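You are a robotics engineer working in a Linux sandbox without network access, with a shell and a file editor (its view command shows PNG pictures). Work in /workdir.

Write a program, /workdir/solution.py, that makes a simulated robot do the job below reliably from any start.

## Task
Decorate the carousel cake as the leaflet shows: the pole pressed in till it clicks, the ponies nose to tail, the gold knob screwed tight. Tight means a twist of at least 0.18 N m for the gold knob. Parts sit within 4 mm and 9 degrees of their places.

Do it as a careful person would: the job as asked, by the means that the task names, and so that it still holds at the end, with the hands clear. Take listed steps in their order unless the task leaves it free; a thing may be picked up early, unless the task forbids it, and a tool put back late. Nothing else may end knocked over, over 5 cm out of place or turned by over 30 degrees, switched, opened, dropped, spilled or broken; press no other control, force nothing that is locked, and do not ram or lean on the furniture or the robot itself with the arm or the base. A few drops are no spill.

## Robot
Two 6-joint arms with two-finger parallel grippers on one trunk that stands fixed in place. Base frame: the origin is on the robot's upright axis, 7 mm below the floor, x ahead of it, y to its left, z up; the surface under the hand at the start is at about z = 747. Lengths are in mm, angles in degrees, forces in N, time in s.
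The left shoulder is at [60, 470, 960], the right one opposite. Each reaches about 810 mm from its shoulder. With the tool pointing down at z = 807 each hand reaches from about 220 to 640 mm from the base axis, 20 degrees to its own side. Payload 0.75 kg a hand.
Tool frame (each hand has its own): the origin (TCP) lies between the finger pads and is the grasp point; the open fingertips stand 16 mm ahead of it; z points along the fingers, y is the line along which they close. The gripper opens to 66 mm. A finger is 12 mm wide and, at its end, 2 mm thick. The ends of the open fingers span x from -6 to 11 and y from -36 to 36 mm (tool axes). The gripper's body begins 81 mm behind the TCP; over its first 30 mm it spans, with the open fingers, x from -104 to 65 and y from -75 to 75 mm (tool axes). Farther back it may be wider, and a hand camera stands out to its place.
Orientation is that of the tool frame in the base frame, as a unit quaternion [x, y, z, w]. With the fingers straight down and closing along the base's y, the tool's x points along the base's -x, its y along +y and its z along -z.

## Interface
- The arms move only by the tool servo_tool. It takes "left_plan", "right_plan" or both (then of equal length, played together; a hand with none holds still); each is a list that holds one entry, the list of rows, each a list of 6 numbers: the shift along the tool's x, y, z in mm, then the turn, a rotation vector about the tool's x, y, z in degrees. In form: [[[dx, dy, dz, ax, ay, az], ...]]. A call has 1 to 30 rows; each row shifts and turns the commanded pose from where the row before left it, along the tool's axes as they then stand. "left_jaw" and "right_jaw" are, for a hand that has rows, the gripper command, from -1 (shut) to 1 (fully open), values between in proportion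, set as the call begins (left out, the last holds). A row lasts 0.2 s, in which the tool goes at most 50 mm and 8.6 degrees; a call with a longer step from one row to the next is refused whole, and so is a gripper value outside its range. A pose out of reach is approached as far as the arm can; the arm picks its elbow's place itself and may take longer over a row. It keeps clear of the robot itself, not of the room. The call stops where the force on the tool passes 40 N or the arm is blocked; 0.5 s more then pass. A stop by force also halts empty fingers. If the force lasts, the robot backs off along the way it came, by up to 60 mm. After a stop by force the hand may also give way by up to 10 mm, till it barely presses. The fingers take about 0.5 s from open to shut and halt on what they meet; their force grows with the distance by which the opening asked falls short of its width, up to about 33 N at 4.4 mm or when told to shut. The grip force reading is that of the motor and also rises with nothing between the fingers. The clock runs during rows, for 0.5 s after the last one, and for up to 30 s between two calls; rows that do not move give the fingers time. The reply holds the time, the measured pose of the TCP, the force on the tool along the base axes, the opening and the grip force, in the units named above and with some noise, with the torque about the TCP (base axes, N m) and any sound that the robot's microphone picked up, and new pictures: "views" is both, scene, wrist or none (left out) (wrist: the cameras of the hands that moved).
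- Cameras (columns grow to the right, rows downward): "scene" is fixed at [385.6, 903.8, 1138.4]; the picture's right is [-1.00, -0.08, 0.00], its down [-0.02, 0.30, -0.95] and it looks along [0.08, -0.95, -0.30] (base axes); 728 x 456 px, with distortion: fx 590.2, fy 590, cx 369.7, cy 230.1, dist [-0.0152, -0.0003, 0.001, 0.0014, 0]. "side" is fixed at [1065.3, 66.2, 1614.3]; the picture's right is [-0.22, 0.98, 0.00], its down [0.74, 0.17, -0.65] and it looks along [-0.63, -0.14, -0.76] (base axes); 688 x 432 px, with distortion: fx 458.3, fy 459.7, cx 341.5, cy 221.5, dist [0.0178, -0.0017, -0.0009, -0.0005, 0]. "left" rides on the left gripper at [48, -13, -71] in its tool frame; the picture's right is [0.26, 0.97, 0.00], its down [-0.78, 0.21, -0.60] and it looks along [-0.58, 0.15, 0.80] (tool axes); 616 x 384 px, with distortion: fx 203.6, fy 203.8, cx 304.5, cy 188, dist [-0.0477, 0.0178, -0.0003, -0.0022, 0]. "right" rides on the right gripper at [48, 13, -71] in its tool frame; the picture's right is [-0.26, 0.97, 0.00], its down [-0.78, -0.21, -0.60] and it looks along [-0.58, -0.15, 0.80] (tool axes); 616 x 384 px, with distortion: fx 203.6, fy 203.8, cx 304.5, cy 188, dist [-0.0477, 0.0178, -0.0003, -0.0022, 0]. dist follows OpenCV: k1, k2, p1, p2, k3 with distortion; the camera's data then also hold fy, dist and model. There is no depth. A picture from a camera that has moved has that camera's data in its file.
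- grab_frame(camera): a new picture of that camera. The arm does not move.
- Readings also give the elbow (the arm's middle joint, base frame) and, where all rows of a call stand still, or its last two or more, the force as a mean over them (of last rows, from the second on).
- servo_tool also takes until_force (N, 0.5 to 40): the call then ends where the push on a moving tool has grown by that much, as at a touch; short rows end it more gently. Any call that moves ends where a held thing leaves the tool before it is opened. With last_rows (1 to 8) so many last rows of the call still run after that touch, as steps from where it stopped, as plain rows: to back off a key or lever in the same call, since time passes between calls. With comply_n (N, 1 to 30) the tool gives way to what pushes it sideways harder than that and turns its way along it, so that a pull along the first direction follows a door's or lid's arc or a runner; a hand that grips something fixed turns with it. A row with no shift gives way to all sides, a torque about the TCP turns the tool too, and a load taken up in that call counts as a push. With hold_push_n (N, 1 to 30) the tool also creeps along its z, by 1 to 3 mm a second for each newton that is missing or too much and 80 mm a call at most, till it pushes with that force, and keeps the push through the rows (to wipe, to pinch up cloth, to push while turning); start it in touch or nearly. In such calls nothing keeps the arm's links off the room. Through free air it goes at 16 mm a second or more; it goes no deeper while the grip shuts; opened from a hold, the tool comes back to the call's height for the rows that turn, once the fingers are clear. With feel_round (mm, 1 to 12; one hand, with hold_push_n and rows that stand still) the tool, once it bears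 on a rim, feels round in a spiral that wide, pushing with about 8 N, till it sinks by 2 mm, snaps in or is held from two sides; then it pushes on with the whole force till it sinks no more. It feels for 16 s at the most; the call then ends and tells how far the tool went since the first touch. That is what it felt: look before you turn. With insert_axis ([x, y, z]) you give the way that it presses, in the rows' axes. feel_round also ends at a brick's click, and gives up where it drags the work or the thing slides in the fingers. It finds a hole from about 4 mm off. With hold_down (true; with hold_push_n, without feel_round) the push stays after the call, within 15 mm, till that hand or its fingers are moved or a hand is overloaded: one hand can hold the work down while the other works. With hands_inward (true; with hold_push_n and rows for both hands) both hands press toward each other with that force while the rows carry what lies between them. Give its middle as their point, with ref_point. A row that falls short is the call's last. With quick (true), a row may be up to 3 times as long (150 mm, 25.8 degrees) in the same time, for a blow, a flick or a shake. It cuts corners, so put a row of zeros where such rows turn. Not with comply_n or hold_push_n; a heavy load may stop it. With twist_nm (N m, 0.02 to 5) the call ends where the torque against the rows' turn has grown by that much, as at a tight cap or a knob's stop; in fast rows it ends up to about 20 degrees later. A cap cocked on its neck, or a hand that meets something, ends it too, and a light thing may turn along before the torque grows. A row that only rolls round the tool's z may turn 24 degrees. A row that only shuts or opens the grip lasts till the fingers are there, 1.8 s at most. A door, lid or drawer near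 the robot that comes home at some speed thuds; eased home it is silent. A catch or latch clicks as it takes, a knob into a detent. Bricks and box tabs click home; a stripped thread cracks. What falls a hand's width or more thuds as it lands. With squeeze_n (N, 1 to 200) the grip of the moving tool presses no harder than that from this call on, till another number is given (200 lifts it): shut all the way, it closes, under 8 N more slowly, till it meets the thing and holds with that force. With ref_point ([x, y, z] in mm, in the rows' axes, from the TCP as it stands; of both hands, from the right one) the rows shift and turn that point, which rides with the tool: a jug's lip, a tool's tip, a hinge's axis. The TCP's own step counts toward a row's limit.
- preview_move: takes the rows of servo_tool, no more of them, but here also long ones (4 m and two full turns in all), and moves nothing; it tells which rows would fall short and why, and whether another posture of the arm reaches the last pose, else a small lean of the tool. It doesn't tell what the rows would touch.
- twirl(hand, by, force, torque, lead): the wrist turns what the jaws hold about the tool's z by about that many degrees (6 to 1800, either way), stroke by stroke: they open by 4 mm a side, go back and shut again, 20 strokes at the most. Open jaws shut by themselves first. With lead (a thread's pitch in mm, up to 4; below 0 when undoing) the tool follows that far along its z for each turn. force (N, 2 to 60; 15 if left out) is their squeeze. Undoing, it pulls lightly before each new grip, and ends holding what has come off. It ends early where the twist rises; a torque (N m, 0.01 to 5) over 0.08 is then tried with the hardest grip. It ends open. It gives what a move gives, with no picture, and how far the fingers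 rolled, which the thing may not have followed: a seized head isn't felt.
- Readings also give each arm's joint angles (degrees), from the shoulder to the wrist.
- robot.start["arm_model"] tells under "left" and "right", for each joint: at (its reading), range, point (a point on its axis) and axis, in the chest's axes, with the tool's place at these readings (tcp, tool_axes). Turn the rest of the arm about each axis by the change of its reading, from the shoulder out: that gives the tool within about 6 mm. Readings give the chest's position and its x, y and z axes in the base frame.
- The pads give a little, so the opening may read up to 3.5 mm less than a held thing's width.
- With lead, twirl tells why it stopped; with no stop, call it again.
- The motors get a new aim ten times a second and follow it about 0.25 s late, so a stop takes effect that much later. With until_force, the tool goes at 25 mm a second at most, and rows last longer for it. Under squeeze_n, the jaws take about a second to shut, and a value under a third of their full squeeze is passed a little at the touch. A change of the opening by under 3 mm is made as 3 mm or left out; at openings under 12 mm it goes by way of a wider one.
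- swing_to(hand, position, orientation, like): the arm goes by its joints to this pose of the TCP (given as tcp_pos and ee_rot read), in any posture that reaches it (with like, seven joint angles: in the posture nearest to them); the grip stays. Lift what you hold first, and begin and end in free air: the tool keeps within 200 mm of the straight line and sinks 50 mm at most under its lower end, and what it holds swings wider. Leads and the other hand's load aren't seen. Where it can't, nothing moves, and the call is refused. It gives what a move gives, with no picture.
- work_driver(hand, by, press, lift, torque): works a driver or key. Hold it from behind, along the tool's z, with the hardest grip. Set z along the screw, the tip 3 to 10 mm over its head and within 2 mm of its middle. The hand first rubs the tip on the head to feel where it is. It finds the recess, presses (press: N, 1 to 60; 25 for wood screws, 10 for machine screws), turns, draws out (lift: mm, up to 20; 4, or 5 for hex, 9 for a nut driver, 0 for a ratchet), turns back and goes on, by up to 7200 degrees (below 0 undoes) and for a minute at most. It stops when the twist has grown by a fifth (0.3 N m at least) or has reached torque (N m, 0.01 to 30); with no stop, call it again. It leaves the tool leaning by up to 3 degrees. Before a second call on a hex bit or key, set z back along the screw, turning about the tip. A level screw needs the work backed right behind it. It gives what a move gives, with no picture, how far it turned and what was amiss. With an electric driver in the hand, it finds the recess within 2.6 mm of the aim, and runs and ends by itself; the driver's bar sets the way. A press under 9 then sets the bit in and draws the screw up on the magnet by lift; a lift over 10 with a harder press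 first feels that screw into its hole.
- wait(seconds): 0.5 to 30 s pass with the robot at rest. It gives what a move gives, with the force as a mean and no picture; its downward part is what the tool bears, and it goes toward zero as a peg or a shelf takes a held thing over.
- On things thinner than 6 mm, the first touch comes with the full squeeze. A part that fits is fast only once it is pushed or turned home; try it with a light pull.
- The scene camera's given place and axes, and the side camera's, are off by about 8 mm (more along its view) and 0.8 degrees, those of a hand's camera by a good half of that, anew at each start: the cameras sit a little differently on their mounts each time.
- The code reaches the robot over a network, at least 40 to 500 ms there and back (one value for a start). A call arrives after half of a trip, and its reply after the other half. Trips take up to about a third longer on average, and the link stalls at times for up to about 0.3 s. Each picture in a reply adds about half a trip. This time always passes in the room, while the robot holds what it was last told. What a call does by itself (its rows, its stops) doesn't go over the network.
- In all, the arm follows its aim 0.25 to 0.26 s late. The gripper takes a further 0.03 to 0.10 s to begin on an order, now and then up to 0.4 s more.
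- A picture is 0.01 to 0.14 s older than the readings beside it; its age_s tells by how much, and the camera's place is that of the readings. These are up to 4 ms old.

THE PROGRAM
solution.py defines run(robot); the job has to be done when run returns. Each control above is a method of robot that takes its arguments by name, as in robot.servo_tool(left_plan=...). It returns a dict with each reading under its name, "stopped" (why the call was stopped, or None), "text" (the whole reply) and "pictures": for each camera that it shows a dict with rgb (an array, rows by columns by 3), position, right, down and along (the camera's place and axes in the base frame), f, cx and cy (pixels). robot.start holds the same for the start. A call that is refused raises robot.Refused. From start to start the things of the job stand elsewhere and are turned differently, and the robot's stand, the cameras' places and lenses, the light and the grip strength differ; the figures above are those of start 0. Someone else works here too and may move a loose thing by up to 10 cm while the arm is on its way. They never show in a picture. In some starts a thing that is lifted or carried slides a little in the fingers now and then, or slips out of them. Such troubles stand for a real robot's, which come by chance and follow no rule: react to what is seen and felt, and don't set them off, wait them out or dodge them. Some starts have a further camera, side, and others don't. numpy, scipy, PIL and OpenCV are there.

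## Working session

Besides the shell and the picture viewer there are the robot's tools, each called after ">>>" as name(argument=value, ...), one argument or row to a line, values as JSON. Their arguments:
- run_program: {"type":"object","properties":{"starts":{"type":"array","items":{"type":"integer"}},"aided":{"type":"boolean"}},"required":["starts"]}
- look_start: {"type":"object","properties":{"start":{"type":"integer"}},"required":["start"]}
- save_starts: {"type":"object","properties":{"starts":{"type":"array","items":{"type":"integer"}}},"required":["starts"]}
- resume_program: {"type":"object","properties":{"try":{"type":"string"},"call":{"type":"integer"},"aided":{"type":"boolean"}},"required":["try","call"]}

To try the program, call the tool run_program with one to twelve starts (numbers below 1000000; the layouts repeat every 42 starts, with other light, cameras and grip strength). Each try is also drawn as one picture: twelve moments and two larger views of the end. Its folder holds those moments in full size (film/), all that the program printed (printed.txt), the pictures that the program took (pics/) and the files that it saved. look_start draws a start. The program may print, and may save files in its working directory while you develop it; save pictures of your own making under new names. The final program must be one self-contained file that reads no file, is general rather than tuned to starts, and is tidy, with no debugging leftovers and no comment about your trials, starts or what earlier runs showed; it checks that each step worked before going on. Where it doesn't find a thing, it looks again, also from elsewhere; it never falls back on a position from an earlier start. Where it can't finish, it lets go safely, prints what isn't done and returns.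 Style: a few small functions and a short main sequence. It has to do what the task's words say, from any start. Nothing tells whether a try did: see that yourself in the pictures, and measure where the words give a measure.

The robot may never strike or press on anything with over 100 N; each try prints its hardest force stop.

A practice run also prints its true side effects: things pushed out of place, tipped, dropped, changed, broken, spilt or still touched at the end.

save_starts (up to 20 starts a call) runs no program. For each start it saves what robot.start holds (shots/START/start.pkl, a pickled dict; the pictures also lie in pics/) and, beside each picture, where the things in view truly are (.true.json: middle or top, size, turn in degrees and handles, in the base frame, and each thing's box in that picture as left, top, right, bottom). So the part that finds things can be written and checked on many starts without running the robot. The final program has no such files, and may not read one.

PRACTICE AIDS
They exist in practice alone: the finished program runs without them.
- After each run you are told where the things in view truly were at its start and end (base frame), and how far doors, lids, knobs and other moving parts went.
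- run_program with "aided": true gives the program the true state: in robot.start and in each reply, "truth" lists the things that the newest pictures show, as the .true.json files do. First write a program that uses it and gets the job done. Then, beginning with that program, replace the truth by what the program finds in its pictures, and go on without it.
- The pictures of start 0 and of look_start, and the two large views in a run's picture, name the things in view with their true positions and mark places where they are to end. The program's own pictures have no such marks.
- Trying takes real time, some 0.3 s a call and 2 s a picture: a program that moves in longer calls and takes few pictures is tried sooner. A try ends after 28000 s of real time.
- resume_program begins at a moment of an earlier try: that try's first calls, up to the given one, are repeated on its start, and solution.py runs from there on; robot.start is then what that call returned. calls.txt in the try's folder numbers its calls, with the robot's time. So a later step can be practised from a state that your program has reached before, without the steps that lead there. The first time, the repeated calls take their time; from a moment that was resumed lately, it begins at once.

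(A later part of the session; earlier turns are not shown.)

View /workdir/tmp/a.png

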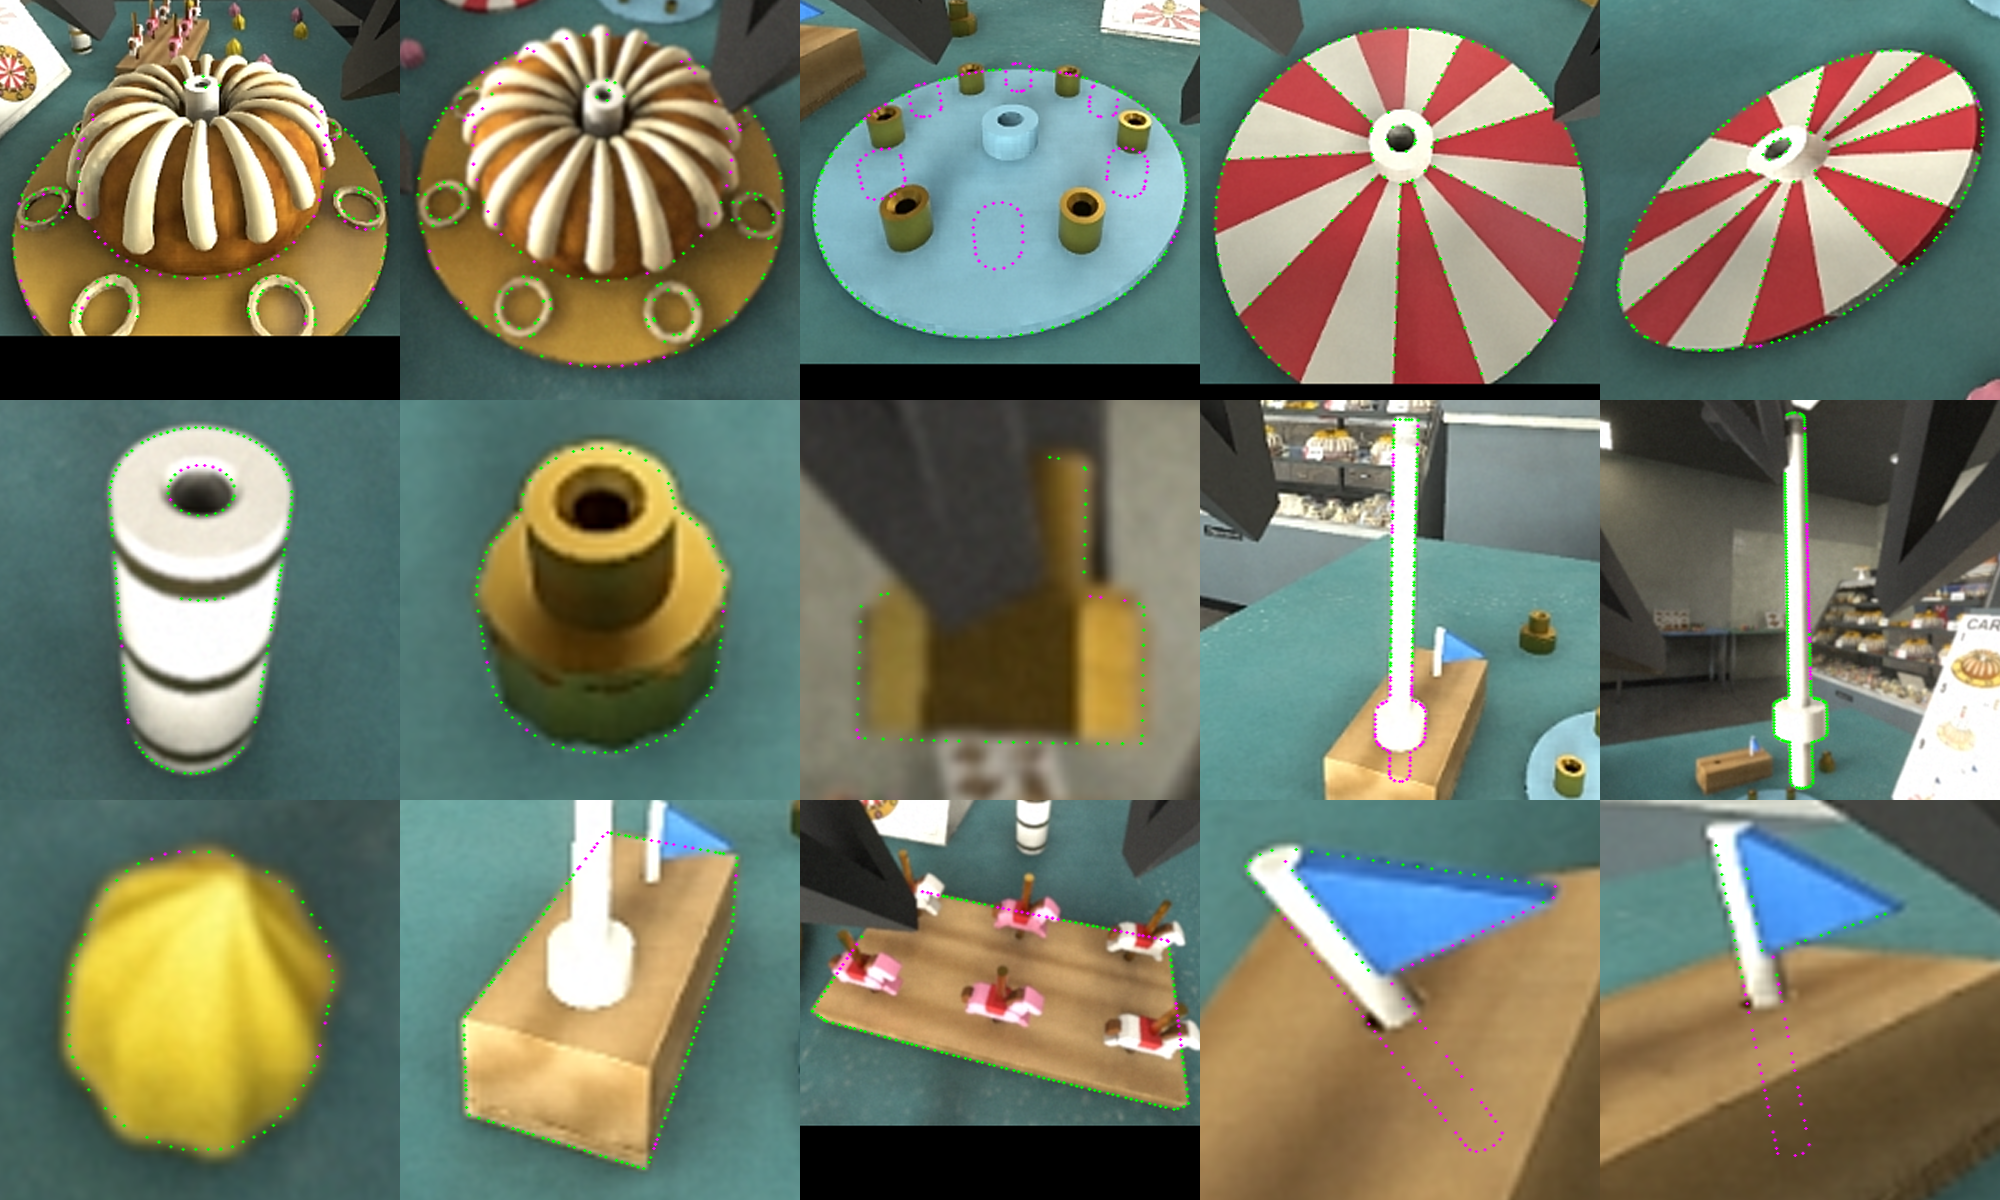

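```bash
cd /workdir && ls -la . src dev runs && cat src/a_geometry.py
```

```text
.:
total 52
drwxr-xr-x  9 agent agent 4096 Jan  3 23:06 .
drwxr-xr-x 22 root  root  4096 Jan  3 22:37 ..
drwxr-xr-x  3 agent agent 4096 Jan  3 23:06 dev
-rw-r--r--  1 agent agent  991 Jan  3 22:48 lay.py
-rw-r--r--  1 agent agent  740 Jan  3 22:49 mont.py
drwxr-xr-x  2 agent agent 4096 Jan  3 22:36 pics
drwxr-xr-x  9 agent agent 4096 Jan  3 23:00 runs
drwxr-xr-x 32 agent agent 4096 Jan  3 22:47 shots
-rw-r--r--  1 agent agent 6072 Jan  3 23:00 solution.py
drwxr-xr-x  2 agent agent 4096 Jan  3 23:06 src
drwxr-xr-x  3 agent agent 4096 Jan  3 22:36 start0
drwxr-xr-x  2 agent agent 4096 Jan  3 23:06 tmp

dev:
total 72
drwxr-xr-x 3 agent agent 4096 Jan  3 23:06 .
drwxr-xr-x 9 agent agent 4096 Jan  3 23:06 ..
drwxr-xr-x 2 agent agent 4096 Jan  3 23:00 __pycache__
-rw-r--r-- 1 agent agent 3416 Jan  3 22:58 cal.py
-rw-r--r-- 1 agent agent 1671 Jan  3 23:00 cal2.py
-rw-r--r-- 1 agent agent 5718 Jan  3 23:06 dims.py
-rw-r--r-- 1 agent agent 1184 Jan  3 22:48 e1.py
-rw-r--r-- 1 agent agent 2378 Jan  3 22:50 e2.py
-rw-r--r-- 1 agent agent  836 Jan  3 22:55 e3.py
-rw-r--r-- 1 agent agent 3009 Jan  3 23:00 e4.py
-rw-r--r-- 1 agent agent 2185 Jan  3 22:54 fit1.py
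-rw-r--r-- 1 agent agent 3063 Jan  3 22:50 kin.py
-rw-r--r-- 1 agent agent 1268 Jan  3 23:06 lib.py
-rw-r--r-- 1 agent agent  727 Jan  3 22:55 plot.py
-rw-r--r-- 1 agent agent  727 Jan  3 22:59 rect.py
-rw-r--r-- 1 agent agent 4527 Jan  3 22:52 sfm.py

runs:
total 36
drwxr-xr-x 9 agent agent 4096 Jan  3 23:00 .
drwxr-xr-x 9 agent agent 4096 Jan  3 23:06 ..
drwxr-xr-x 3 agent agent 4096 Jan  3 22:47 003_start2
drwxr-xr-x 4 agent agent 4096 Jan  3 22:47 004_start2
drwxr-xr-x 4 agent agent 4096 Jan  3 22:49 005_start2
drwxr-xr-x 4 agent agent 4096 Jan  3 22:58 006_start0
drwxr-xr-x 4 agent agent 4096 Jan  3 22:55 007_start0
drwxr-xr-x 4 agent agent 4096 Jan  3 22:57 008_start0
drwxr-xr-x 4 agent agent 4096 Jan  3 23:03 009_start0

src:
total 36
drwxr-xr-x 2 agent agent 4096 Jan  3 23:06 .
drwxr-xr-x 9 agent agent 4096 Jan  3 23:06 ..
-rw-r--r-- 1 agent agent 3835 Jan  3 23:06 a_geometry.py
-rw-r--r-- 1 agent agent 4237 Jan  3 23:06 b_shapes.py
-rw-r--r-- 1 agent agent  752 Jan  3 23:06 b_shapes2.py
-rw-r--r-- 1 agent agent 9255 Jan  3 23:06 c_vision.py
"""Decorates the carousel cake as its leaflet shows.

The arms calibrate themselves from their hand cameras, find each part by fitting its shape to the pictures,
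and set it in place while the other hand watches. Lengths are in mm, angles in degrees, poses are 4x4 matrices.
"""
from functools import lru_cache

import cv2
import numpy as np
from numpy.linalg import inv, norm
from scipy import ndimage
from scipy.spatial.transform import Rotation

# ---------------------------------------------------------------- poses and kinematics

UP = np.array([0.0, 0.0, 1.0])
UPPER_ARM, ELBOW_OFFSET, FOREARM, HAND = 300.0, 59.5, 300.0, 199.8
JOINT_LOW = np.array([-120, -60, 22, -150, 12, -166])
JOINT_HIGH = np.array([120, 66, 168, 150, 120, 166])


def sin(angle):
    return np.sin(np.radians(angle))


def cos(angle):
    return np.cos(np.radians(angle))


def atan2(y, x):
    return np.degrees(np.arctan2(y, x))


def wrap(angle, period=360):
    return (angle + period / 2) % period - period / 2


def unit(vectors):
    return vectors / (norm(vectors, axis=-1, keepdims=True) + 1e-12)


def shift(x=0.0, y=0.0, z=0.0):
    pose = np.eye(4)
    pose[:3, 3] = x, y, z
    return pose


def turn(axis, angle):
    i, j = {"x": (1, 2), "y": (2, 0), "z": (0, 1)}[axis]
    pose = np.tile(np.eye(4), np.shape(angle) + (1, 1))
    pose[..., i, i] = pose[..., j, j] = cos(angle)
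    pose[..., j, i], pose[..., i, j] = sin(angle), -sin(angle)
    return pose


def from_row(row):
    """The pose for a shift and a rotation vector."""
    pose = shift(*row[:3])
    pose[:3, :3] = cv2.Rodrigues(np.radians(row[3:6]))[0]
    return pose


def to_row(pose):
    return np.r_[pose[:3, 3], Rotation.from_matrix(pose[:3, :3]).as_rotvec(degrees=True)]


def apply(pose, points):
    return np.asarray(points, float) @ pose[:3, :3].T + pose[:3, 3]


def upright(point, yaw=0.0):
    return shift(*point) @ turn("z", yaw)


def yaw_of(pose):
    return atan2(pose[1, 0], pose[0, 0])


def tilt_of(pose):
    return atan2(norm(pose[:2, 2]), pose[2, 2])


def between(start, end, share):
    row = to_row(inv(start) @ end)
    return start @ from_row(row * share)


def pointing(azimuth, lean, roll=0.0):
    """The tool pointing down, its fingers leaning toward the azimuth."""
    return turn("z", azimuth) @ turn("y", 180 - np.asarray(lean)) @ turn("z", roll)


def link_poses(shoulder, joints):
    """The poses of the forearm (at the elbow) and of the tool."""
    q = np.moveaxis(np.asarray(joints, float), -1, 0)
    elbow = (shift(*shoulder) @ turn("z", q[0]) @ turn("y", q[1]) @ shift(ELBOW_OFFSET, 0, UPPER_ARM)
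             @ turn("y", q[2]) @ turn("z", q[3]))
    return elbow, elbow @ shift(z=FOREARM) @ turn("y", q[4]) @ turn("z", q[5]) @ shift(z=HAND)


def solve_joints(shoulder, tools):
    """The joint angles for one or many tool poses; NaN where they are out of reach."""
    wrist = tools[..., :3, 3] - HAND * tools[..., :3, 2] - shoulder
    upper, offset = np.hypot(UPPER_ARM, ELBOW_OFFSET), atan2(ELBOW_OFFSET, UPPER_ARM)
    stretch = ((wrist ** 2).sum(-1) - upper ** 2 - FOREARM ** 2) / (2 * upper * FOREARM)
    bend = np.degrees(np.arccos(np.where(abs(stretch) <= 1, stretch, np.nan)))
    waist = atan2(wrist[..., 1], wrist[..., 0])
    lift = (atan2(norm(wrist[..., :2], axis=-1), wrist[..., 2]) - offset
            - atan2(FOREARM * sin(bend), upper + FOREARM * stretch))
    rest = np.swapaxes(turn("z", waist) @ turn("y", lift + bend + offset), -1, -2) @ tools
    return np.stack([waist, lift, bend + offset, atan2(rest[..., 1, 2], rest[..., 0, 2]),
                     atan2(norm(rest[..., :2, 2], axis=-1), rest[..., 2, 2]),
                     atan2(rest[..., 2, 1], -rest[..., 2, 0])], -1)


def joint_margin(joints):
    return np.nan_to_num(np.minimum(joints - JOINT_LOW, JOINT_HIGH - joints).min(-1), nan=-99)
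```

```bash
cd /workdir && cat src/b_shapes.py src/b_shapes2.py src/c_vision.py
```

```text
# ---------------------------------------------------------------- shapes

# Mean and spread of each colour: log brightness, log red/green, log green/blue.
PALETTE = {
    "unknown": (4.6, 0.0, 0.0, 9, 9, 9),
    "table": (4.65, -0.42, 0.0, 0.40, 0.10, 0.07),
    "hand": (4.0, 0.0, 0.0, 0.45, 0.08, 0.10),
    "hole": (4.0, 0.1, 0.1, 0.60, 0.30, 0.30),
    "white": (5.4, 0.0, 0.03, 0.30, 0.06, 0.07),
    "gold": (4.3, 0.2, 0.75, 0.45, 0.20, 0.25),
    "board": (4.7, 0.28, 0.82, 0.35, 0.08, 0.15),
    "ring": (5.1, 0.14, 0.38, 0.30, 0.08, 0.18),
    "wood": (4.9, 0.23, 0.42, 0.35, 0.08, 0.13),
    "yellow": (4.9, 0.12, 1.05, 0.35, 0.07, 0.25),
    "pink": (5.15, 0.33, -0.18, 0.35, 0.14, 0.08),
    "red": (4.65, 1.05, -0.12, 0.40, 0.25, 0.12),
    "sky": (5.15, -0.27, -0.13, 0.25, 0.08, 0.05),
    "blue": (4.7, -0.55, -0.50, 0.45, 0.18, 0.15),
}
COLOUR = {name: index for index, name in enumerate(PALETTE)}
COLOUR_MEAN, COLOUR_SPREAD = np.hsplit(np.array(list(PALETTE.values()), np.float32), 2)


def circle(radius, z, sides=24, at=(0, 0), phase=0.0):
    angles = np.arange(sides) * 360 / sides + phase
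    return np.c_[at[0] + radius * cos(angles), at[1] + radius * sin(angles), np.full(sides, z)]


def drum(colour, radius, low, high, top_radius=None, **how):
    return colour, circle(radius, low, **how), circle(top_radius or radius, high, **how)


def rectangle(x0, x1, y0, y1, z):
    return np.array([[x0, y0, z], [x1, y0, z], [x1, y1, z], [x0, y1, z]], float)


def box(colour, x0, x1, y0, y1, low, high):
    return colour, rectangle(x0, x1, y0, y1, low), rectangle(x0, x1, y0, y1, high)


def plate(colour, thickness, *outline):
    """An upright plate with this outline in x and z."""
    return (colour, *(np.array([[x, side * thickness / 2, z] for x, z in outline]) for side in (-1, 1)))


class Shape:
    """Convex coloured solids, each spanned between two loops of points, with samples along their edges."""

    def __init__(self, solids, spacing=1.5):
        planes, edges, self.first_plane = [], [], []
        for _, low, high in solids:
            count, middle = len(low), (low.mean(0) + high.mean(0)) / 2
            corners = [(low[i], low[i - 1], high[i]) for i in range(count)] + [low[:3], high[:3]]
            normals = unit(np.array([np.cross(b - a, c - a) for a, b, c in corners]))
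            anchors = np.array([corner[0] for corner in corners])
            normals *= np.sign((normals * (anchors - middle)).sum(1))[:, None]
            self.first_plane.append(len(planes))
            planes += list(np.c_[normals, (normals * anchors).sum(1)])
            for i in range(count):
                for a, b, other in ((low[i], low[i - 1], count), (high[i], high[i - 1], count + 1),
                                    (low[i], high[i], (i + 1) % count)):
                    steps = int(norm(b - a) / spacing) + 1
                    edges += [(a + (b - a) * (k + 0.5) / steps, unit(b - a), normals[i], normals[other])
                              for k in range(steps)]
        self.planes = np.array(planes, np.float32)
        self.points, self.tangents, *self.faces = np.array(edges).transpose(1, 0, 2)
        self.colours = np.array([COLOUR[solid[0]] for solid in solids])
        self.middle = (self.points.min(0) + self.points.max(0)) / 2
        self.radius = norm(self.points - self.middle, axis=1).max() + spacing

    def cast(self, origin, rays):
        """For each ray the distance to the first solid that it meets, and that solid's colour."""
        distance, colour = np.full(len(rays), np.inf), np.zeros(len(rays), int)
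        near = norm(np.cross(self.middle - origin, rays), axis=1) < self.radius
        if near.any():
            slope = rays[near].astype(np.float32) @ self.planes[:, :3].T + np.float32(1e-12)
            reach = (self.planes[:, 3] - self.planes[:, :3] @ origin.astype(np.float32)) / slope
            enter = np.maximum.reduceat(np.where(slope < 0, reach, 0), self.first_plane, axis=1)
            leave = np.minimum.reduceat(np.where(slope > 0, reach, np.inf), self.first_plane, axis=1)
            enter[enter > leave] = np.inf
            distance[near], colour[near] = enter.min(1), self.colours[enter.argmin(1)]
        return distance, colour


@lru_cache(maxsize=None)
def hand_shape(opening):
    """The gripper, its cameras and the wrist in the tool's frame."""
    solids = [box("hand", -36, 32, -75, 75, -104, -81), box("hand", -45, 28, -38, 38, -235, -104),
              box("hand", -120, -70, -25, 25, -140, -88), box("hand", -70, -45, -22, 22, -140, -112)]
    for side in (-1, 1):
        def section(x0, x1, inner, outer, z):
            return rectangle(x0, x1, side * (opening / 2 + inner), side * (opening / 2 + outer), z)
        loops = [section(-3, 7.5, 0, 2.5, 16), section(-8.5, 13, 0, 8, 0), section(-28, 31, 4, 25, -45),
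                 section(-24, 24, 5, 26, -81)]
        solids += [("hand", a, b) for a, b in zip(loops, loops[1:])]
    return Shape(solids, spacing=12)


# ---------------------------------------------------------------- seeing

class View:
    """One picture of a hand camera; pose is the camera's, blockers are the robot's shapes with their poses."""

    def __init__(self, picture, pose, blockers, cast=(0.0, 0.0, 0.0)):
        self.rgb, self.pose, self.blockers = picture["rgb"], pose, blockers
        self.focus = np.array([picture["f"], picture.get("fy", picture["f"])])
        self.centre = np.array([picture["cx"], picture["cy"]])
        self.lens = np.array(picture.get("dist", np.zeros(5)), float)
        self.cast = np.array(cast, np.float32)

    def project(self, points):
        return self.project_local((points - self.pose[:3, 3]) @ self.pose[:3, :3])

    def project_local(self, points):
        depth = np.maximum(points[..., 2], 0.3 * norm(points, axis=-1))
        x, y = points[..., 0] / depth, points[..., 1] / depth
        k1, k2, p1, p2, k3 = self.lens
        square = x * x + y * y
        gain = 1 + square * (k1 + square * (k2 + square * k3))
        return np.stack([x * gain + 2 * p1 * x * y + p2 * (square + 2 * x * x),
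                         y * gain + 2 * p2 * x * y + p1 * (square + 2 * y * y)], -1) * self.focus + self.centre

    def shows(self, pixels, border=4):
        return ((pixels > border) & (pixels < np.array(self.rgb.shape[1::-1]) - 1 - border)).all(-1)

    def sample(self, pixels):
        """The picture's values at a two-dimensional array of pixels."""
        return cv2.remap(self.rgb, pixels.astype(np.float32), None, cv2.INTER_LINEAR,
                         borderMode=cv2.BORDER_REPLICATE).astype(np.float32)

    def tones(self, pixels):
        """Like sample, in the palette's terms."""
        mix = np.array([[1 / 3, 1, 0], [1 / 3, -1, 1], [1 / 3, 0, -1]], np.float32)
        return np.log(self.sample(pixels) + 12) @ mix - self.cast


def colour_misfit(tones, colour):
    return (((tones - COLOUR_MEAN[colour]) / COLOUR_SPREAD[colour]) ** 2).sum(-1)


def likeness(tones, colour):
    return 1 / (1 + (colour_misfit(tones, colour) / 12) ** 2)


def trace(view, bodies, points, table):
    """Distance and colour of what the camera sees toward each point, among the bodies (shape, pose)."""
    origin = view.pose[:3, 3]
    rays = unit(points - origin)
    distance = (table - origin[2]) / np.minimum(rays[:, 2], -1e-6)
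    behind = norm((origin + rays * distance[:, None] - points)[:, :2], axis=1)
    colour = np.where(behind < 120, COLOUR["table"], COLOUR["unknown"])
    distance += 20
    for shape, pose in bodies + view.blockers:
        reach, tint = shape.cast((origin - pose[:3, 3]) @ pose[:3, :3], rays @ pose[:3, :3])
        colour, distance = np.where(reach < distance, tint, colour), np.minimum(reach, distance)
    return distance, colour


class Outline:
    """The colour edges that a shape at a pose should show in a view."""

    def __init__(self, view, shape, pose, others, table, most=260):
        self.view = view
        sight = shape.points - apply(inv(pose), view.pose[:3, 3])
        rim = (sight * shape.faces[0]).sum(1) * (sight * shape.faces[1]).sum(1) < 0
        pixels = view.project(apply(pose, shape.points))
        chosen = np.flatnonzero(rim & view.shows(pixels))
        chosen = chosen[np.sort(np.unique(pixels[chosen] // 2 @ [1, 1000], return_index=True)[1])]
        chosen = chosen[::len(chosen) // (3 * most) + 1]
        points, depth = apply(pose, shape.points[chosen]), norm(sight[chosen], axis=1)
        tangents = shape.tangents[chosen] @ pose[:3, :3].T
        aside = unit(np.cross(points - view.pose[:3, 3], tangents)) * depth[:, None] * 1.4 / view.focus[0]
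        reach, colours = trace(view, others + [(shape, pose)], np.r_[points - aside, points + aside,
                                                                     points - aside / 8, points + aside / 8], table)
        reach, colours = reach.reshape(4, -1), colours.reshape(4, -1)
        by_hand = (colours == COLOUR["hand"]) & (reach < depth + 3)
        colours = np.where(colours == COLOUR["hand"], COLOUR["unknown"], colours)
        good = ((colours[0] != colours[1]) & (colours[:2] == colours[2:]).all(0) & ~by_hand.any(0)
                & (reach[2:].max(0) > depth - 1))
        good = np.flatnonzero(good)[::good.sum() // most + 1]
        normals = unit(view.project(points + 0.1 * tangents) - pixels[chosen]) @ [[0, 1], [-1, 0]]
        normals *= np.sign((normals * (view.project(points + aside) - pixels[chosen])).sum(1))[:, None]
        self.points, self.normals, self.colours = shape.points[chosen][good], normals[good], colours[:2, good]

    def pixels(self, pose):
        return self.view.project(apply(pose, self.points))

    def strength(self, pixels, gap):
        """How much the picture looks like each edge at these pixels (tries by edges by 2), from 0 to 1."""
        first, second = self.colours
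        before, after = (self.view.tones(pixels + side * gap * self.normals) for side in (-1, 1))
        swapped = (np.sqrt(colour_misfit(after, first)) + np.sqrt(colour_misfit(before, second))
                   - np.sqrt(colour_misfit(before, first)) - np.sqrt(colour_misfit(after, second)))
        contrast = np.tanh(norm(before - after, axis=-1) / 0.2)
        return likeness(before, first) * likeness(after, second) * contrast * np.clip(swapped / 2.5, 0, 1)

    def measure(self, pose, span):
        """For each edge: how far along its normal it is seen, how clearly, and which side is the brighter."""
        steps = np.arange(-span - 2, span + 2.1, 0.5)
        pixels = self.pixels(pose) + steps[:, None, None] * self.normals
        score = self.strength(pixels, 1.5)
        values = ndimage.gaussian_filter1d(self.view.sample(pixels), 1.2, axis=0, order=1, mode="nearest")
        slope = norm(values, axis=-1)
        peak = (slope >= np.roll(slope, 1, 0)) & (slope > np.roll(slope, -1, 0)) & (abs(steps) <= span)[:, None]
        best = (score * peak * np.sqrt(slope) * np.exp(-0.5 * (steps[:, None] / span) ** 2)).argmax(0)
        each = np.arange(len(best))
        left, top, right = (slope[best + k, each] for k in (-1, 0, 1))
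        offset = steps[best] + 0.25 * np.clip((right - left) / (2 * top - left - right + 1e-6), -1, 1)
        return offset, (score * peak)[best, each], np.tanh(values[best, each].sum(1) / 10)


def search_pose(outlines, posed, guess, spread, rng):
    """Random search, narrowing round by round, for the change of pose that lays the outlines on edges."""
    for scale, gap in ((1.0, 3.0), (0.45, 2.0), (0.2, 1.5)):
        tries = guess + np.r_[np.zeros((1, 6)), rng.normal(size=(350, 6))] * spread * scale
        poses = np.array([posed(change) for change in tries])
        score = -0.004 * ((tries / spread) ** 2).sum(1) * sum(len(outline.points) for outline in outlines)
        for outline in outlines:
            points = outline.points @ poses[:, :3, :3].transpose(0, 2, 1) + poses[:, None, :3, 3]
            score += outline.strength(outline.view.project(points), gap).sum(1)
        guess = tries[score.argmax()]
    return guess


def refine_pose(outlines, posed, guess, spread, span):
    """One robust least-squares step; each view may also be shifted a little and its bright things swollen."""
    matrix, vector, hits = np.diag(spread ** -2.0), -guess / spread ** 2, []
    for outline in outlines:
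        offset, clarity, brighter = outline.measure(posed(guess), span)
        base = outline.pixels(posed(guess))
        slopes = [((outline.pixels(posed(guess + 0.01 * axis)) - base) * outline.normals).sum(1) / 0.01
                  for axis in np.eye(6)]
        slopes = np.c_[np.transpose(slopes), outline.normals, brighter]
        weight = clarity / (1 + (2.5 * offset / span) ** 2) / 0.7 ** 2
        full, pull = slopes.T @ (slopes * weight[:, None]), slopes.T @ (weight * offset)
        leak = full[:6, 6:] @ inv(full[6:, 6:] + np.eye(3) / 0.3 ** 2)
        matrix, vector = matrix + full[:6, :6] - leak @ full[6:, :6], vector + pull[:6] - leak @ pull[6:]
        hits += list((clarity > 0.15) & (abs(offset) < 1.3))
    return guess + np.linalg.solve(matrix, vector), inv(matrix), np.sum(hits) / (len(hits) + 4)


def fit_shape(shape, pose, spread, views, others, table, frame=None):
    """Fit a shape to the views near a pose. spread: how far it may lie off, along and about the frame's axes.

    Gives the pose, the share of its edges that were seen there, and the covariance in the frame's axes.
    """
    frame = upright(pose[:3, 3]) if frame is None else frame
    spread, local = np.maximum(spread, 1e-3), inv(frame) @ pose
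    guess, covariance, seen, rng = np.zeros(6), np.diag(spread ** 2), 0.0, np.random.default_rng(0)

    def posed(change):
        return frame @ from_row(change) @ local

    for spans in ((), (4, 3, 3), (2.5, 2, 2, 2)):
        outlines = [Outline(view, shape, posed(guess), others, table, 260 if spans else 90) for view in views]
        outlines = [outline for outline in outlines if len(outline.points) > 5]
        if not spans:
            guess = search_pose(outlines, posed, guess, spread, rng)
        for span in spans:
            guess, covariance, seen = refine_pose(outlines, posed, guess, spread, span)
    return posed(guess), seen, covariance
```

```bash
cd /workdir && cat dev/cal.py dev/lib.py dev/dims.py
```

```text
from dev.sfm import *
from scipy.optimize import least_squares
def se3(x): return T(rot(rad(x[3:6])),x[:3])
def prep(V):
    X={}
    for h in SIDE:
        Xs=np.array([inv(pose(v['r'],h))@campose(v['c']) for v in V if v['h']==h])
        X[h]=T(Ro.from_matrix(Xs[:,:3,:3]).mean().as_matrix(),Xs[:,:3,3].mean(0))
    for v in V: v['q']=ik(v['h'],campose(v['c'])@inv(X[v['h']]));v['X']=X[v['h']]
def feats(V):
    M=masks(V); sift=cv2.SIFT_create(2000,contrastThreshold=0.012,enable_precise_upscale=True); F=300.
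    def sray(px):
        u=(px-[340,240])/(2*F); return np.concatenate([2*u,1-(u*u).sum(-1,keepdims=True)],-1)/(1+(u*u).sum(-1,keepdims=True))
    mp=proj(V[0]['c'],sray(np.stack(np.meshgrid(np.arange(680.),np.arange(480.)),-1)),np.eye(4)).astype(np.float32)
    for v in V:
        g=cv2.remap(cv2.cvtColor(v['c']['rgb'],cv2.COLOR_RGB2GRAY),mp,None,cv2.INTER_CUBIC,borderMode=cv2.BORDER_REPLICATE)
        m=cv2.erode(cv2.remap(M[v['h']],mp,None,cv2.INTER_NEAREST),np.ones((7,7)))
        k,d=sift.detectAndCompute(g,m); ok=np.array([p.size<9 for p in k])
        v['ray']=sray(np.array([p.pt for p in k]))[ok]; v['des']=np.sqrt(d/d.sum(1)[:,None])[ok]
def match(V):
    out=[]
    for i,a in enumerate(V):
        for j,b in enumerate(V[:i]):
            S=a['des']@b['des'].T; k=S.argmax(1); n=np.arange(len(k)); best=S[n,k].copy(); back=S.argmax(0)[k]==n; S[n,k]=0
            ok=back&(1-best<0.6*(1-S.max(1)))
            out.append(np.c_[np.full((ok.sum(),2),[i,j]),a['ray'][ok],b['ray'][k[ok]]])
    return np.concatenate(out)
SIG=np.array([5,5,5,.6,.6,.6,1,1,1,3,3,3,.3,.3])
def cam(x,v):
    y=x[:14] if v['h']=='left' else x[14:28]; q=v['q']
    a=np.sin(q[1]+q[2]); dq=y[6:12]+[0,y[12]*(np.sin(q[1]+.2)+.6*a-1.2),y[13]*(a-1),0,0,0]
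    return fk(v['h'],q+rad(dq))@v['X']@se3(y)
def solve(V,m,verbose=False,intr=0.001):
    I,J=m[:,:2].T.astype(int); used=np.unique(m[:,:2]).astype(int)
    def adj(d,k):
        n=(d[:,:2]/d[:,2:]-k[1:3]/203)*(1-k[0]/203); d=np.c_[n,np.ones(len(n))]; return d/norm(d,axis=1)[:,None]
    def res(x):
        C=np.zeros((len(V),4,4)); C[used]=[cam(x,V[i]) for i in used]
        a=np.einsum('nij,nj->ni',C[I,:3,:3],adj(m[:,2:5],x[28:]));b=np.einsum('nij,nj->ni',C[J,:3,:3],adj(m[:,5:],x[28:]));t=C[I,:3,3]-C[J,:3,3]
        ta,tb=np.cross(t,a),np.cross(t,b)
        return 204*(ta*b).sum(1)/np.sqrt((ta*ta+tb*tb).sum(1))
    x=np.zeros(31);S=np.r_[SIG,SIG,[intr]*3]
    for sg in [10,8,6,4,3,2,1.5,1,.7,.5,.4,.3,.3,.3,.3,.3]:
        r=res(x);Jm=np.array([(res(x+1e-4*e)-r)/1e-4 for e in np.eye(31)]).T;w=1/(1+(r/sg)**2/4)**2/sg**2
        H=Jm.T@(Jm*w[:,None])+np.diag(S**-2.);x-=np.linalg.solve(H,Jm.T@(w*r)+x/S**2)
    if verbose: print(len(r),(abs(r)<.7).mean(),np.median(abs(r)));print(x[:28].reshape(2,-1),x[28:]);print(np.sqrt(np.diag(inv(H)))[:28].reshape(2,-1))
    return x
if __name__=='__main__':
    run=sys.argv[1];s,V=load(run);prep(V);feats(V);m=match(V);solve(V,m,True,1);x=solve(V,m,True)
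    for v in V: v['C']=cam(x,v)
    pickle.dump((V,m,x),open(run+'/cal.pkl','wb'))
    rng=np.random.default_rng(0)
    if len(sys.argv)>2:
      for n in (6,6,9,9,9,12,12):
        sel=np.r_[rng.choice(22,n,False),31+rng.choice(22,n,False)];y=solve(V,m[np.isin(m[:,0],sel)&np.isin(m[:,1],sel)])
        e=np.array([((cam(y,v)-v['C'])@[0,-30,120,1])[:3] for v in V]);print(n,e[:22].mean(0),e[31:53].mean(0),e[:22].std(0),e[31:53].std(0),abs(e).max(0))
import glob,pickle,sys,time
exec(compile(''.join(open(f).read() for f in sorted(glob.glob('/workdir/src/*.py'))),'/workdir/tmp/all.py','exec'))
open('/workdir/tmp/all.py','w').write(''.join(open(f).read() for f in sorted(glob.glob('/workdir/src/*.py'))))
np.set_printoptions(precision=2,suppress=True,linewidth=170)
from dev.plot import sheet,panel
def overlay(view,bodies,table,size=400,others=[],centre=None,half=None,label=''):
    O=[(Outline(view,s,p,others+[b for b in bodies if b[1] is not p],table),p) for s,p in bodies];O=[(o,p) for o,p in O if len(o.points)]
    px=np.concatenate([o.pixels(p) for o,p in O]) if O else np.array([[100,0],[500,384.]])
    c=(px.min(0)+px.max(0))/2 if centre is None else view.project(np.array(centre,float));half=half or np.ptp(px,axis=0).max()/2+8;s=size/2/half
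    im=cv2.warpAffine(view.rgb[...,::-1],np.array([[-s,0,size/2+s*c[0]],[0,-s,size/2+s*c[1]]]),(size,size),flags=cv2.INTER_CUBIC)
    for o,p in O:
        off,cl,_=o.measure(p,2)
        for a,ok in zip(o.pixels(p),(cl>.15)&(abs(off)<1.3)): cv2.circle(im,tuple(((size/2-s*(a-c))*4).round().astype(int)),4,(0,255,0) if ok else (255,0,255),-1,cv2.LINE_AA,2)
    cv2.putText(im,label,(3,14),0,.45,(0,0,0),3);cv2.putText(im,label,(3,14),0,.45,(0,255,255));return im
from dev.lib import *
import dev.cal as cal, dev.kin as kin
V0,_,x=pickle.load(open('runs/006_start0/cal.pkl','rb'));V1=pickle.load(open('runs/009_start0/views.pkl','rb'))
def mk(v):
    y=x[:14] if v['h']=='left' else x[14:]
    B=[(hand_shape(round(v['r'][h+'_grip_width'])),M) for h,M in v['tools'].items()] if 'tools' in v else [(hand_shape(66),v['C']@inv(v['X']@cal.se3(y)))]
    return View(v['c'],v['C'],B)
A=[mk(v) for v in V0];B=[mk(v) for v in V1]
def fitdims(make,d,obs,table=748,its=(4,4,3,3,2,2,2),sd=3):
    "obs: list of [pose,spread,views]"
    names=list(d);d0=np.array([d[k] for k in names],float);dv=d0.copy();nd=len(dv)
    mkS=lambda v:make(**dict(zip(names,v)))
    def verts(v): return np.concatenate([np.r_[a,b] for _,a,b in mkS(v)])
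    for o in obs: o[0]=fit_shape(Shape(mkS(dv)),o[0],o[1],o[2],[],table)[0]
    for span in its:
        sol=mkS(dv);S=Shape(sol);E=[];k=0
        for _,a,b in sol:
            n=len(a)
            for i in range(n): E+=[(k+i,k+(i-1)%n),(k+n+i,k+n+(i-1)%n),(k+i,k+n+i)]
            k+=2*n
        W=verts(dv);I=[]
        for a,b in E:
            st=int(norm(W[a]-W[b])/1.5)+1;I+=[(a,b,(j+.5)/st) for j in range(st)]
        I=np.array(I);dP=[]
        for e in np.eye(nd):
            D=(verts(dv+e*.01)-W)/.01;dP.append(D[I[:,0].astype(int)]*(1-I[:,2:])+D[I[:,1].astype(int)]*I[:,2:])
        from scipy.spatial import cKDTree;tr=cKDTree(S.points)
        N=nd+6*len(obs)+1;H=np.diag(np.r_[np.full(nd,sd**-2.),np.concatenate([np.maximum(o[1],1e-3)**-2. for o in obs]),10]);g=np.r_[(d0-dv)/sd**2,np.zeros(N-nd)];hits=[]
        for k,(P,sp,vs) in enumerate(obs):
            for v in vs:
                o=Outline(v,S,P,[],table)
                if len(o.points)<6: continue
                off,cl,br=o.measure(P,span);idx=tr.query(o.points)[1];b=o.pixels(P);J=np.zeros((len(b),N));F=upright(P[:3,3])
                for j in range(nd): J[:,j]=((v.project(apply(P,o.points+.01*dP[j][idx]))-b)*o.normals).sum(1)/.01
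                for j in range(6): J[:,nd+6*k+j]=((o.pixels(F@from_row(np.eye(6)[j]*.01)@inv(F)@P)-b)*o.normals).sum(1)/.01
                J[:,-1]=br;w=cl/(1+(2.5*off/span)**2);H+=J.T@(J*w[:,None]);g+=J.T@(w*off);hits+=list((cl>.15)&(abs(off)<1.3))
        s=np.linalg.solve(H,g);dv+=s[:nd]
        for k,o in enumerate(obs): F=upright(o[0][:3,3]);o[0]=F@from_row(s[nd+6*k:nd+6*k+6])@inv(F)@o[0]
    print(make.__name__,{k:round(float(v),1) for k,v in zip(names,dv)},'seen %.2f'%np.mean(hits),'bloom %.2f'%s[-1],[to_row(o[0]).round(1) for o in obs])
    return Shape(mkS(dv))
def cake(R,t,Rr,ro,ri,rh,sr,sh,hr):
    s=[drum('board',R,0,t,sides=64),drum('unknown',96,t,45),drum('unknown',96,45,72,80),drum('unknown',80,72,82,55),drum('white',sr,80,sh),drum('hole',hr,sh,sh+.05)]
    for c in circle(Rr,0,8,phase=22.5): s+=[drum('ring',ro,t,t+rh,at=c,sides=16),drum('board',ri,t+rh,t+rh+.05,at=c,sides=16)]
    return s
def deck(R,t,Rs,sr,sh,hr): return [drum('sky',R,0,t,sides=48),drum('sky',12,t,16)]+[drum('gold',sr,t,sh,at=c,sides=16) for c in circle(Rs,0,6,phase=30)]
def canopy(R,t,hr,hz,ht):
    s=[drum('white',R,0,t,sides=32),drum('white',R,t,hz,hr,sides=32),drum('white',hr,hz,ht),drum('hole',5.5,ht,ht+.05)]
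    for a in range(0,32,4):
      for k in (0,1):
        s.append(('red',*[apply(turn('z',(a+k+j)*11.25),[[hr+.05,0,hz+.05],[R+.05,0,t+.05],[R+.05,0,0],[hr+.05,0,0]]) for j in (0,1)]))
    return s
def barrel(r,h,b0,b1,b2,w): return [drum('white',r,0,h),drum('hole',5.5,h,h+.05)]+[drum('gold',r+.1,b-w,b+w) for b in (b0,b1,b2)]
def knob(r,h,r2,h2): return [drum('gold',r,0,h),drum('gold',r2,h,h2)]
def pole(r,c0,c1,cr,h): return [drum('white',r,0,h),drum('white',cr,c0,c1)]
def mer(r0,r1,r2,r3,h): 
    L=[circle(r,z,16) for r,z in ((r0,0),(r1,7),(r2,14),(r3,21),(.8,h))];return [('yellow',a,b) for a,b in zip(L,L[1:])]
def wood(a,b,h): return [box('wood',-a,a,-b,b,0,h)]
def flag(r,h,z0,z1,z2,x): return [drum('white',r,0,h,sides=12),plate('blue',1.6,(2,z0),(x,z1),(2,z2))]
if __name__=='__main__':
  ps=[]
  def go(make,d,obs,show):
    S=fitdims(make,d,obs)
    for k,i in show: ps.append(overlay(obs[k][2][i],[(S,obs[k][0])],748))
  go(cake,dict(R=142,t=9,Rr=119,ro=18,ri=13.5,rh=3,sr=11,sh=90,hr=5),[[upright((468,8,748),-93),[2,2,2,.3,.3,2],A[:22:2]+A[31:53:2]]],[(0,1),(0,12)])
  go(deck,dict(R=74,t=4,Rs=53,sr=7.5,sh=17,hr=3),[[upright((545,255,748),-80),[2,2,2,.3,.3,2],A[22:28]+B[16:18]],[B[20].blockers[0][1]@inv(B[17].blockers[0][1])@upright((545,255,748),-80),[2,2,2,3,3,3],B[19:21]]],[(0,1)])
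  go(canopy,dict(R=78,t=5,hr=11,hz=24,ht=36),[[upright((349,281,748),-89),[2,2,2,.3,.3,2],[A[0],A[24],A[31],B[4],B[0],B[2],B[18]]]],[(0,1),(0,3)])
  go(barrel,dict(r=15,h=72,b0=7,b1=36,b2=65,w=2),[[upright((669,-279,748)),[2,2,2,.3,.3,0],[A[0],A[1],A[31],A[32],A[53],A[55],A[56]]]],[(0,5)])
  go(knob,dict(r=13.7,h=14,r2=8,h2=28),[[upright((683,340,748)),[2,2,2,.3,.3,0],A[26:31]+B[11:13]],[B[15].blockers[0][1]@inv(B[12].blockers[0][1])@upright((683,340,748)),[2,2,2,3,3,0],B[14:16]]],[(0,4),(1,0)])
  go(pole,dict(r=5,c0=22,c1=35,cr=12,h=175),[[upright((505,383,755)),[3,3,3,1,1,0],A[22:28]+B[4:8]],[B[8].blockers[0][1]@inv(B[7].blockers[0][1])@upright((507,383,753)),[3,3,3,3,3,0],B[8:9]]],[(0,3),(1,0)])
  go(mer,dict(r0=10,r1=12,r2=10.5,r3=6,h=29),[[upright((422,-245,748)),[2,2,1,0,0,0],[A[0],A[31],A[32],A[57],B[10],B[15]]]],[(0,3)])
  go(wood,dict(a=50,b=22,h=30),[[upright((538,380,748)),[5,3,1,0,0,3],A[22:28]+B[:5]]],[(0,3)])
  go(wood,dict(a=52,b=113,h=18),[[upright((523,-275,748),-8),[3,3,1,0,0,2],[A[0],A[1],A[31],A[32],A[53],A[56],A[57]]]],[(0,5)])
  go(flag,dict(r=2.5,h=54,z0=34,z1=44,z2=54,x=27),[[upright((569,379,752),-89),[3,3,.5,2,2,3],A[22:28]+B[:3]]],[(0,0),(0,1)])
  sheet(ps,5,'tmp/a.png')
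```

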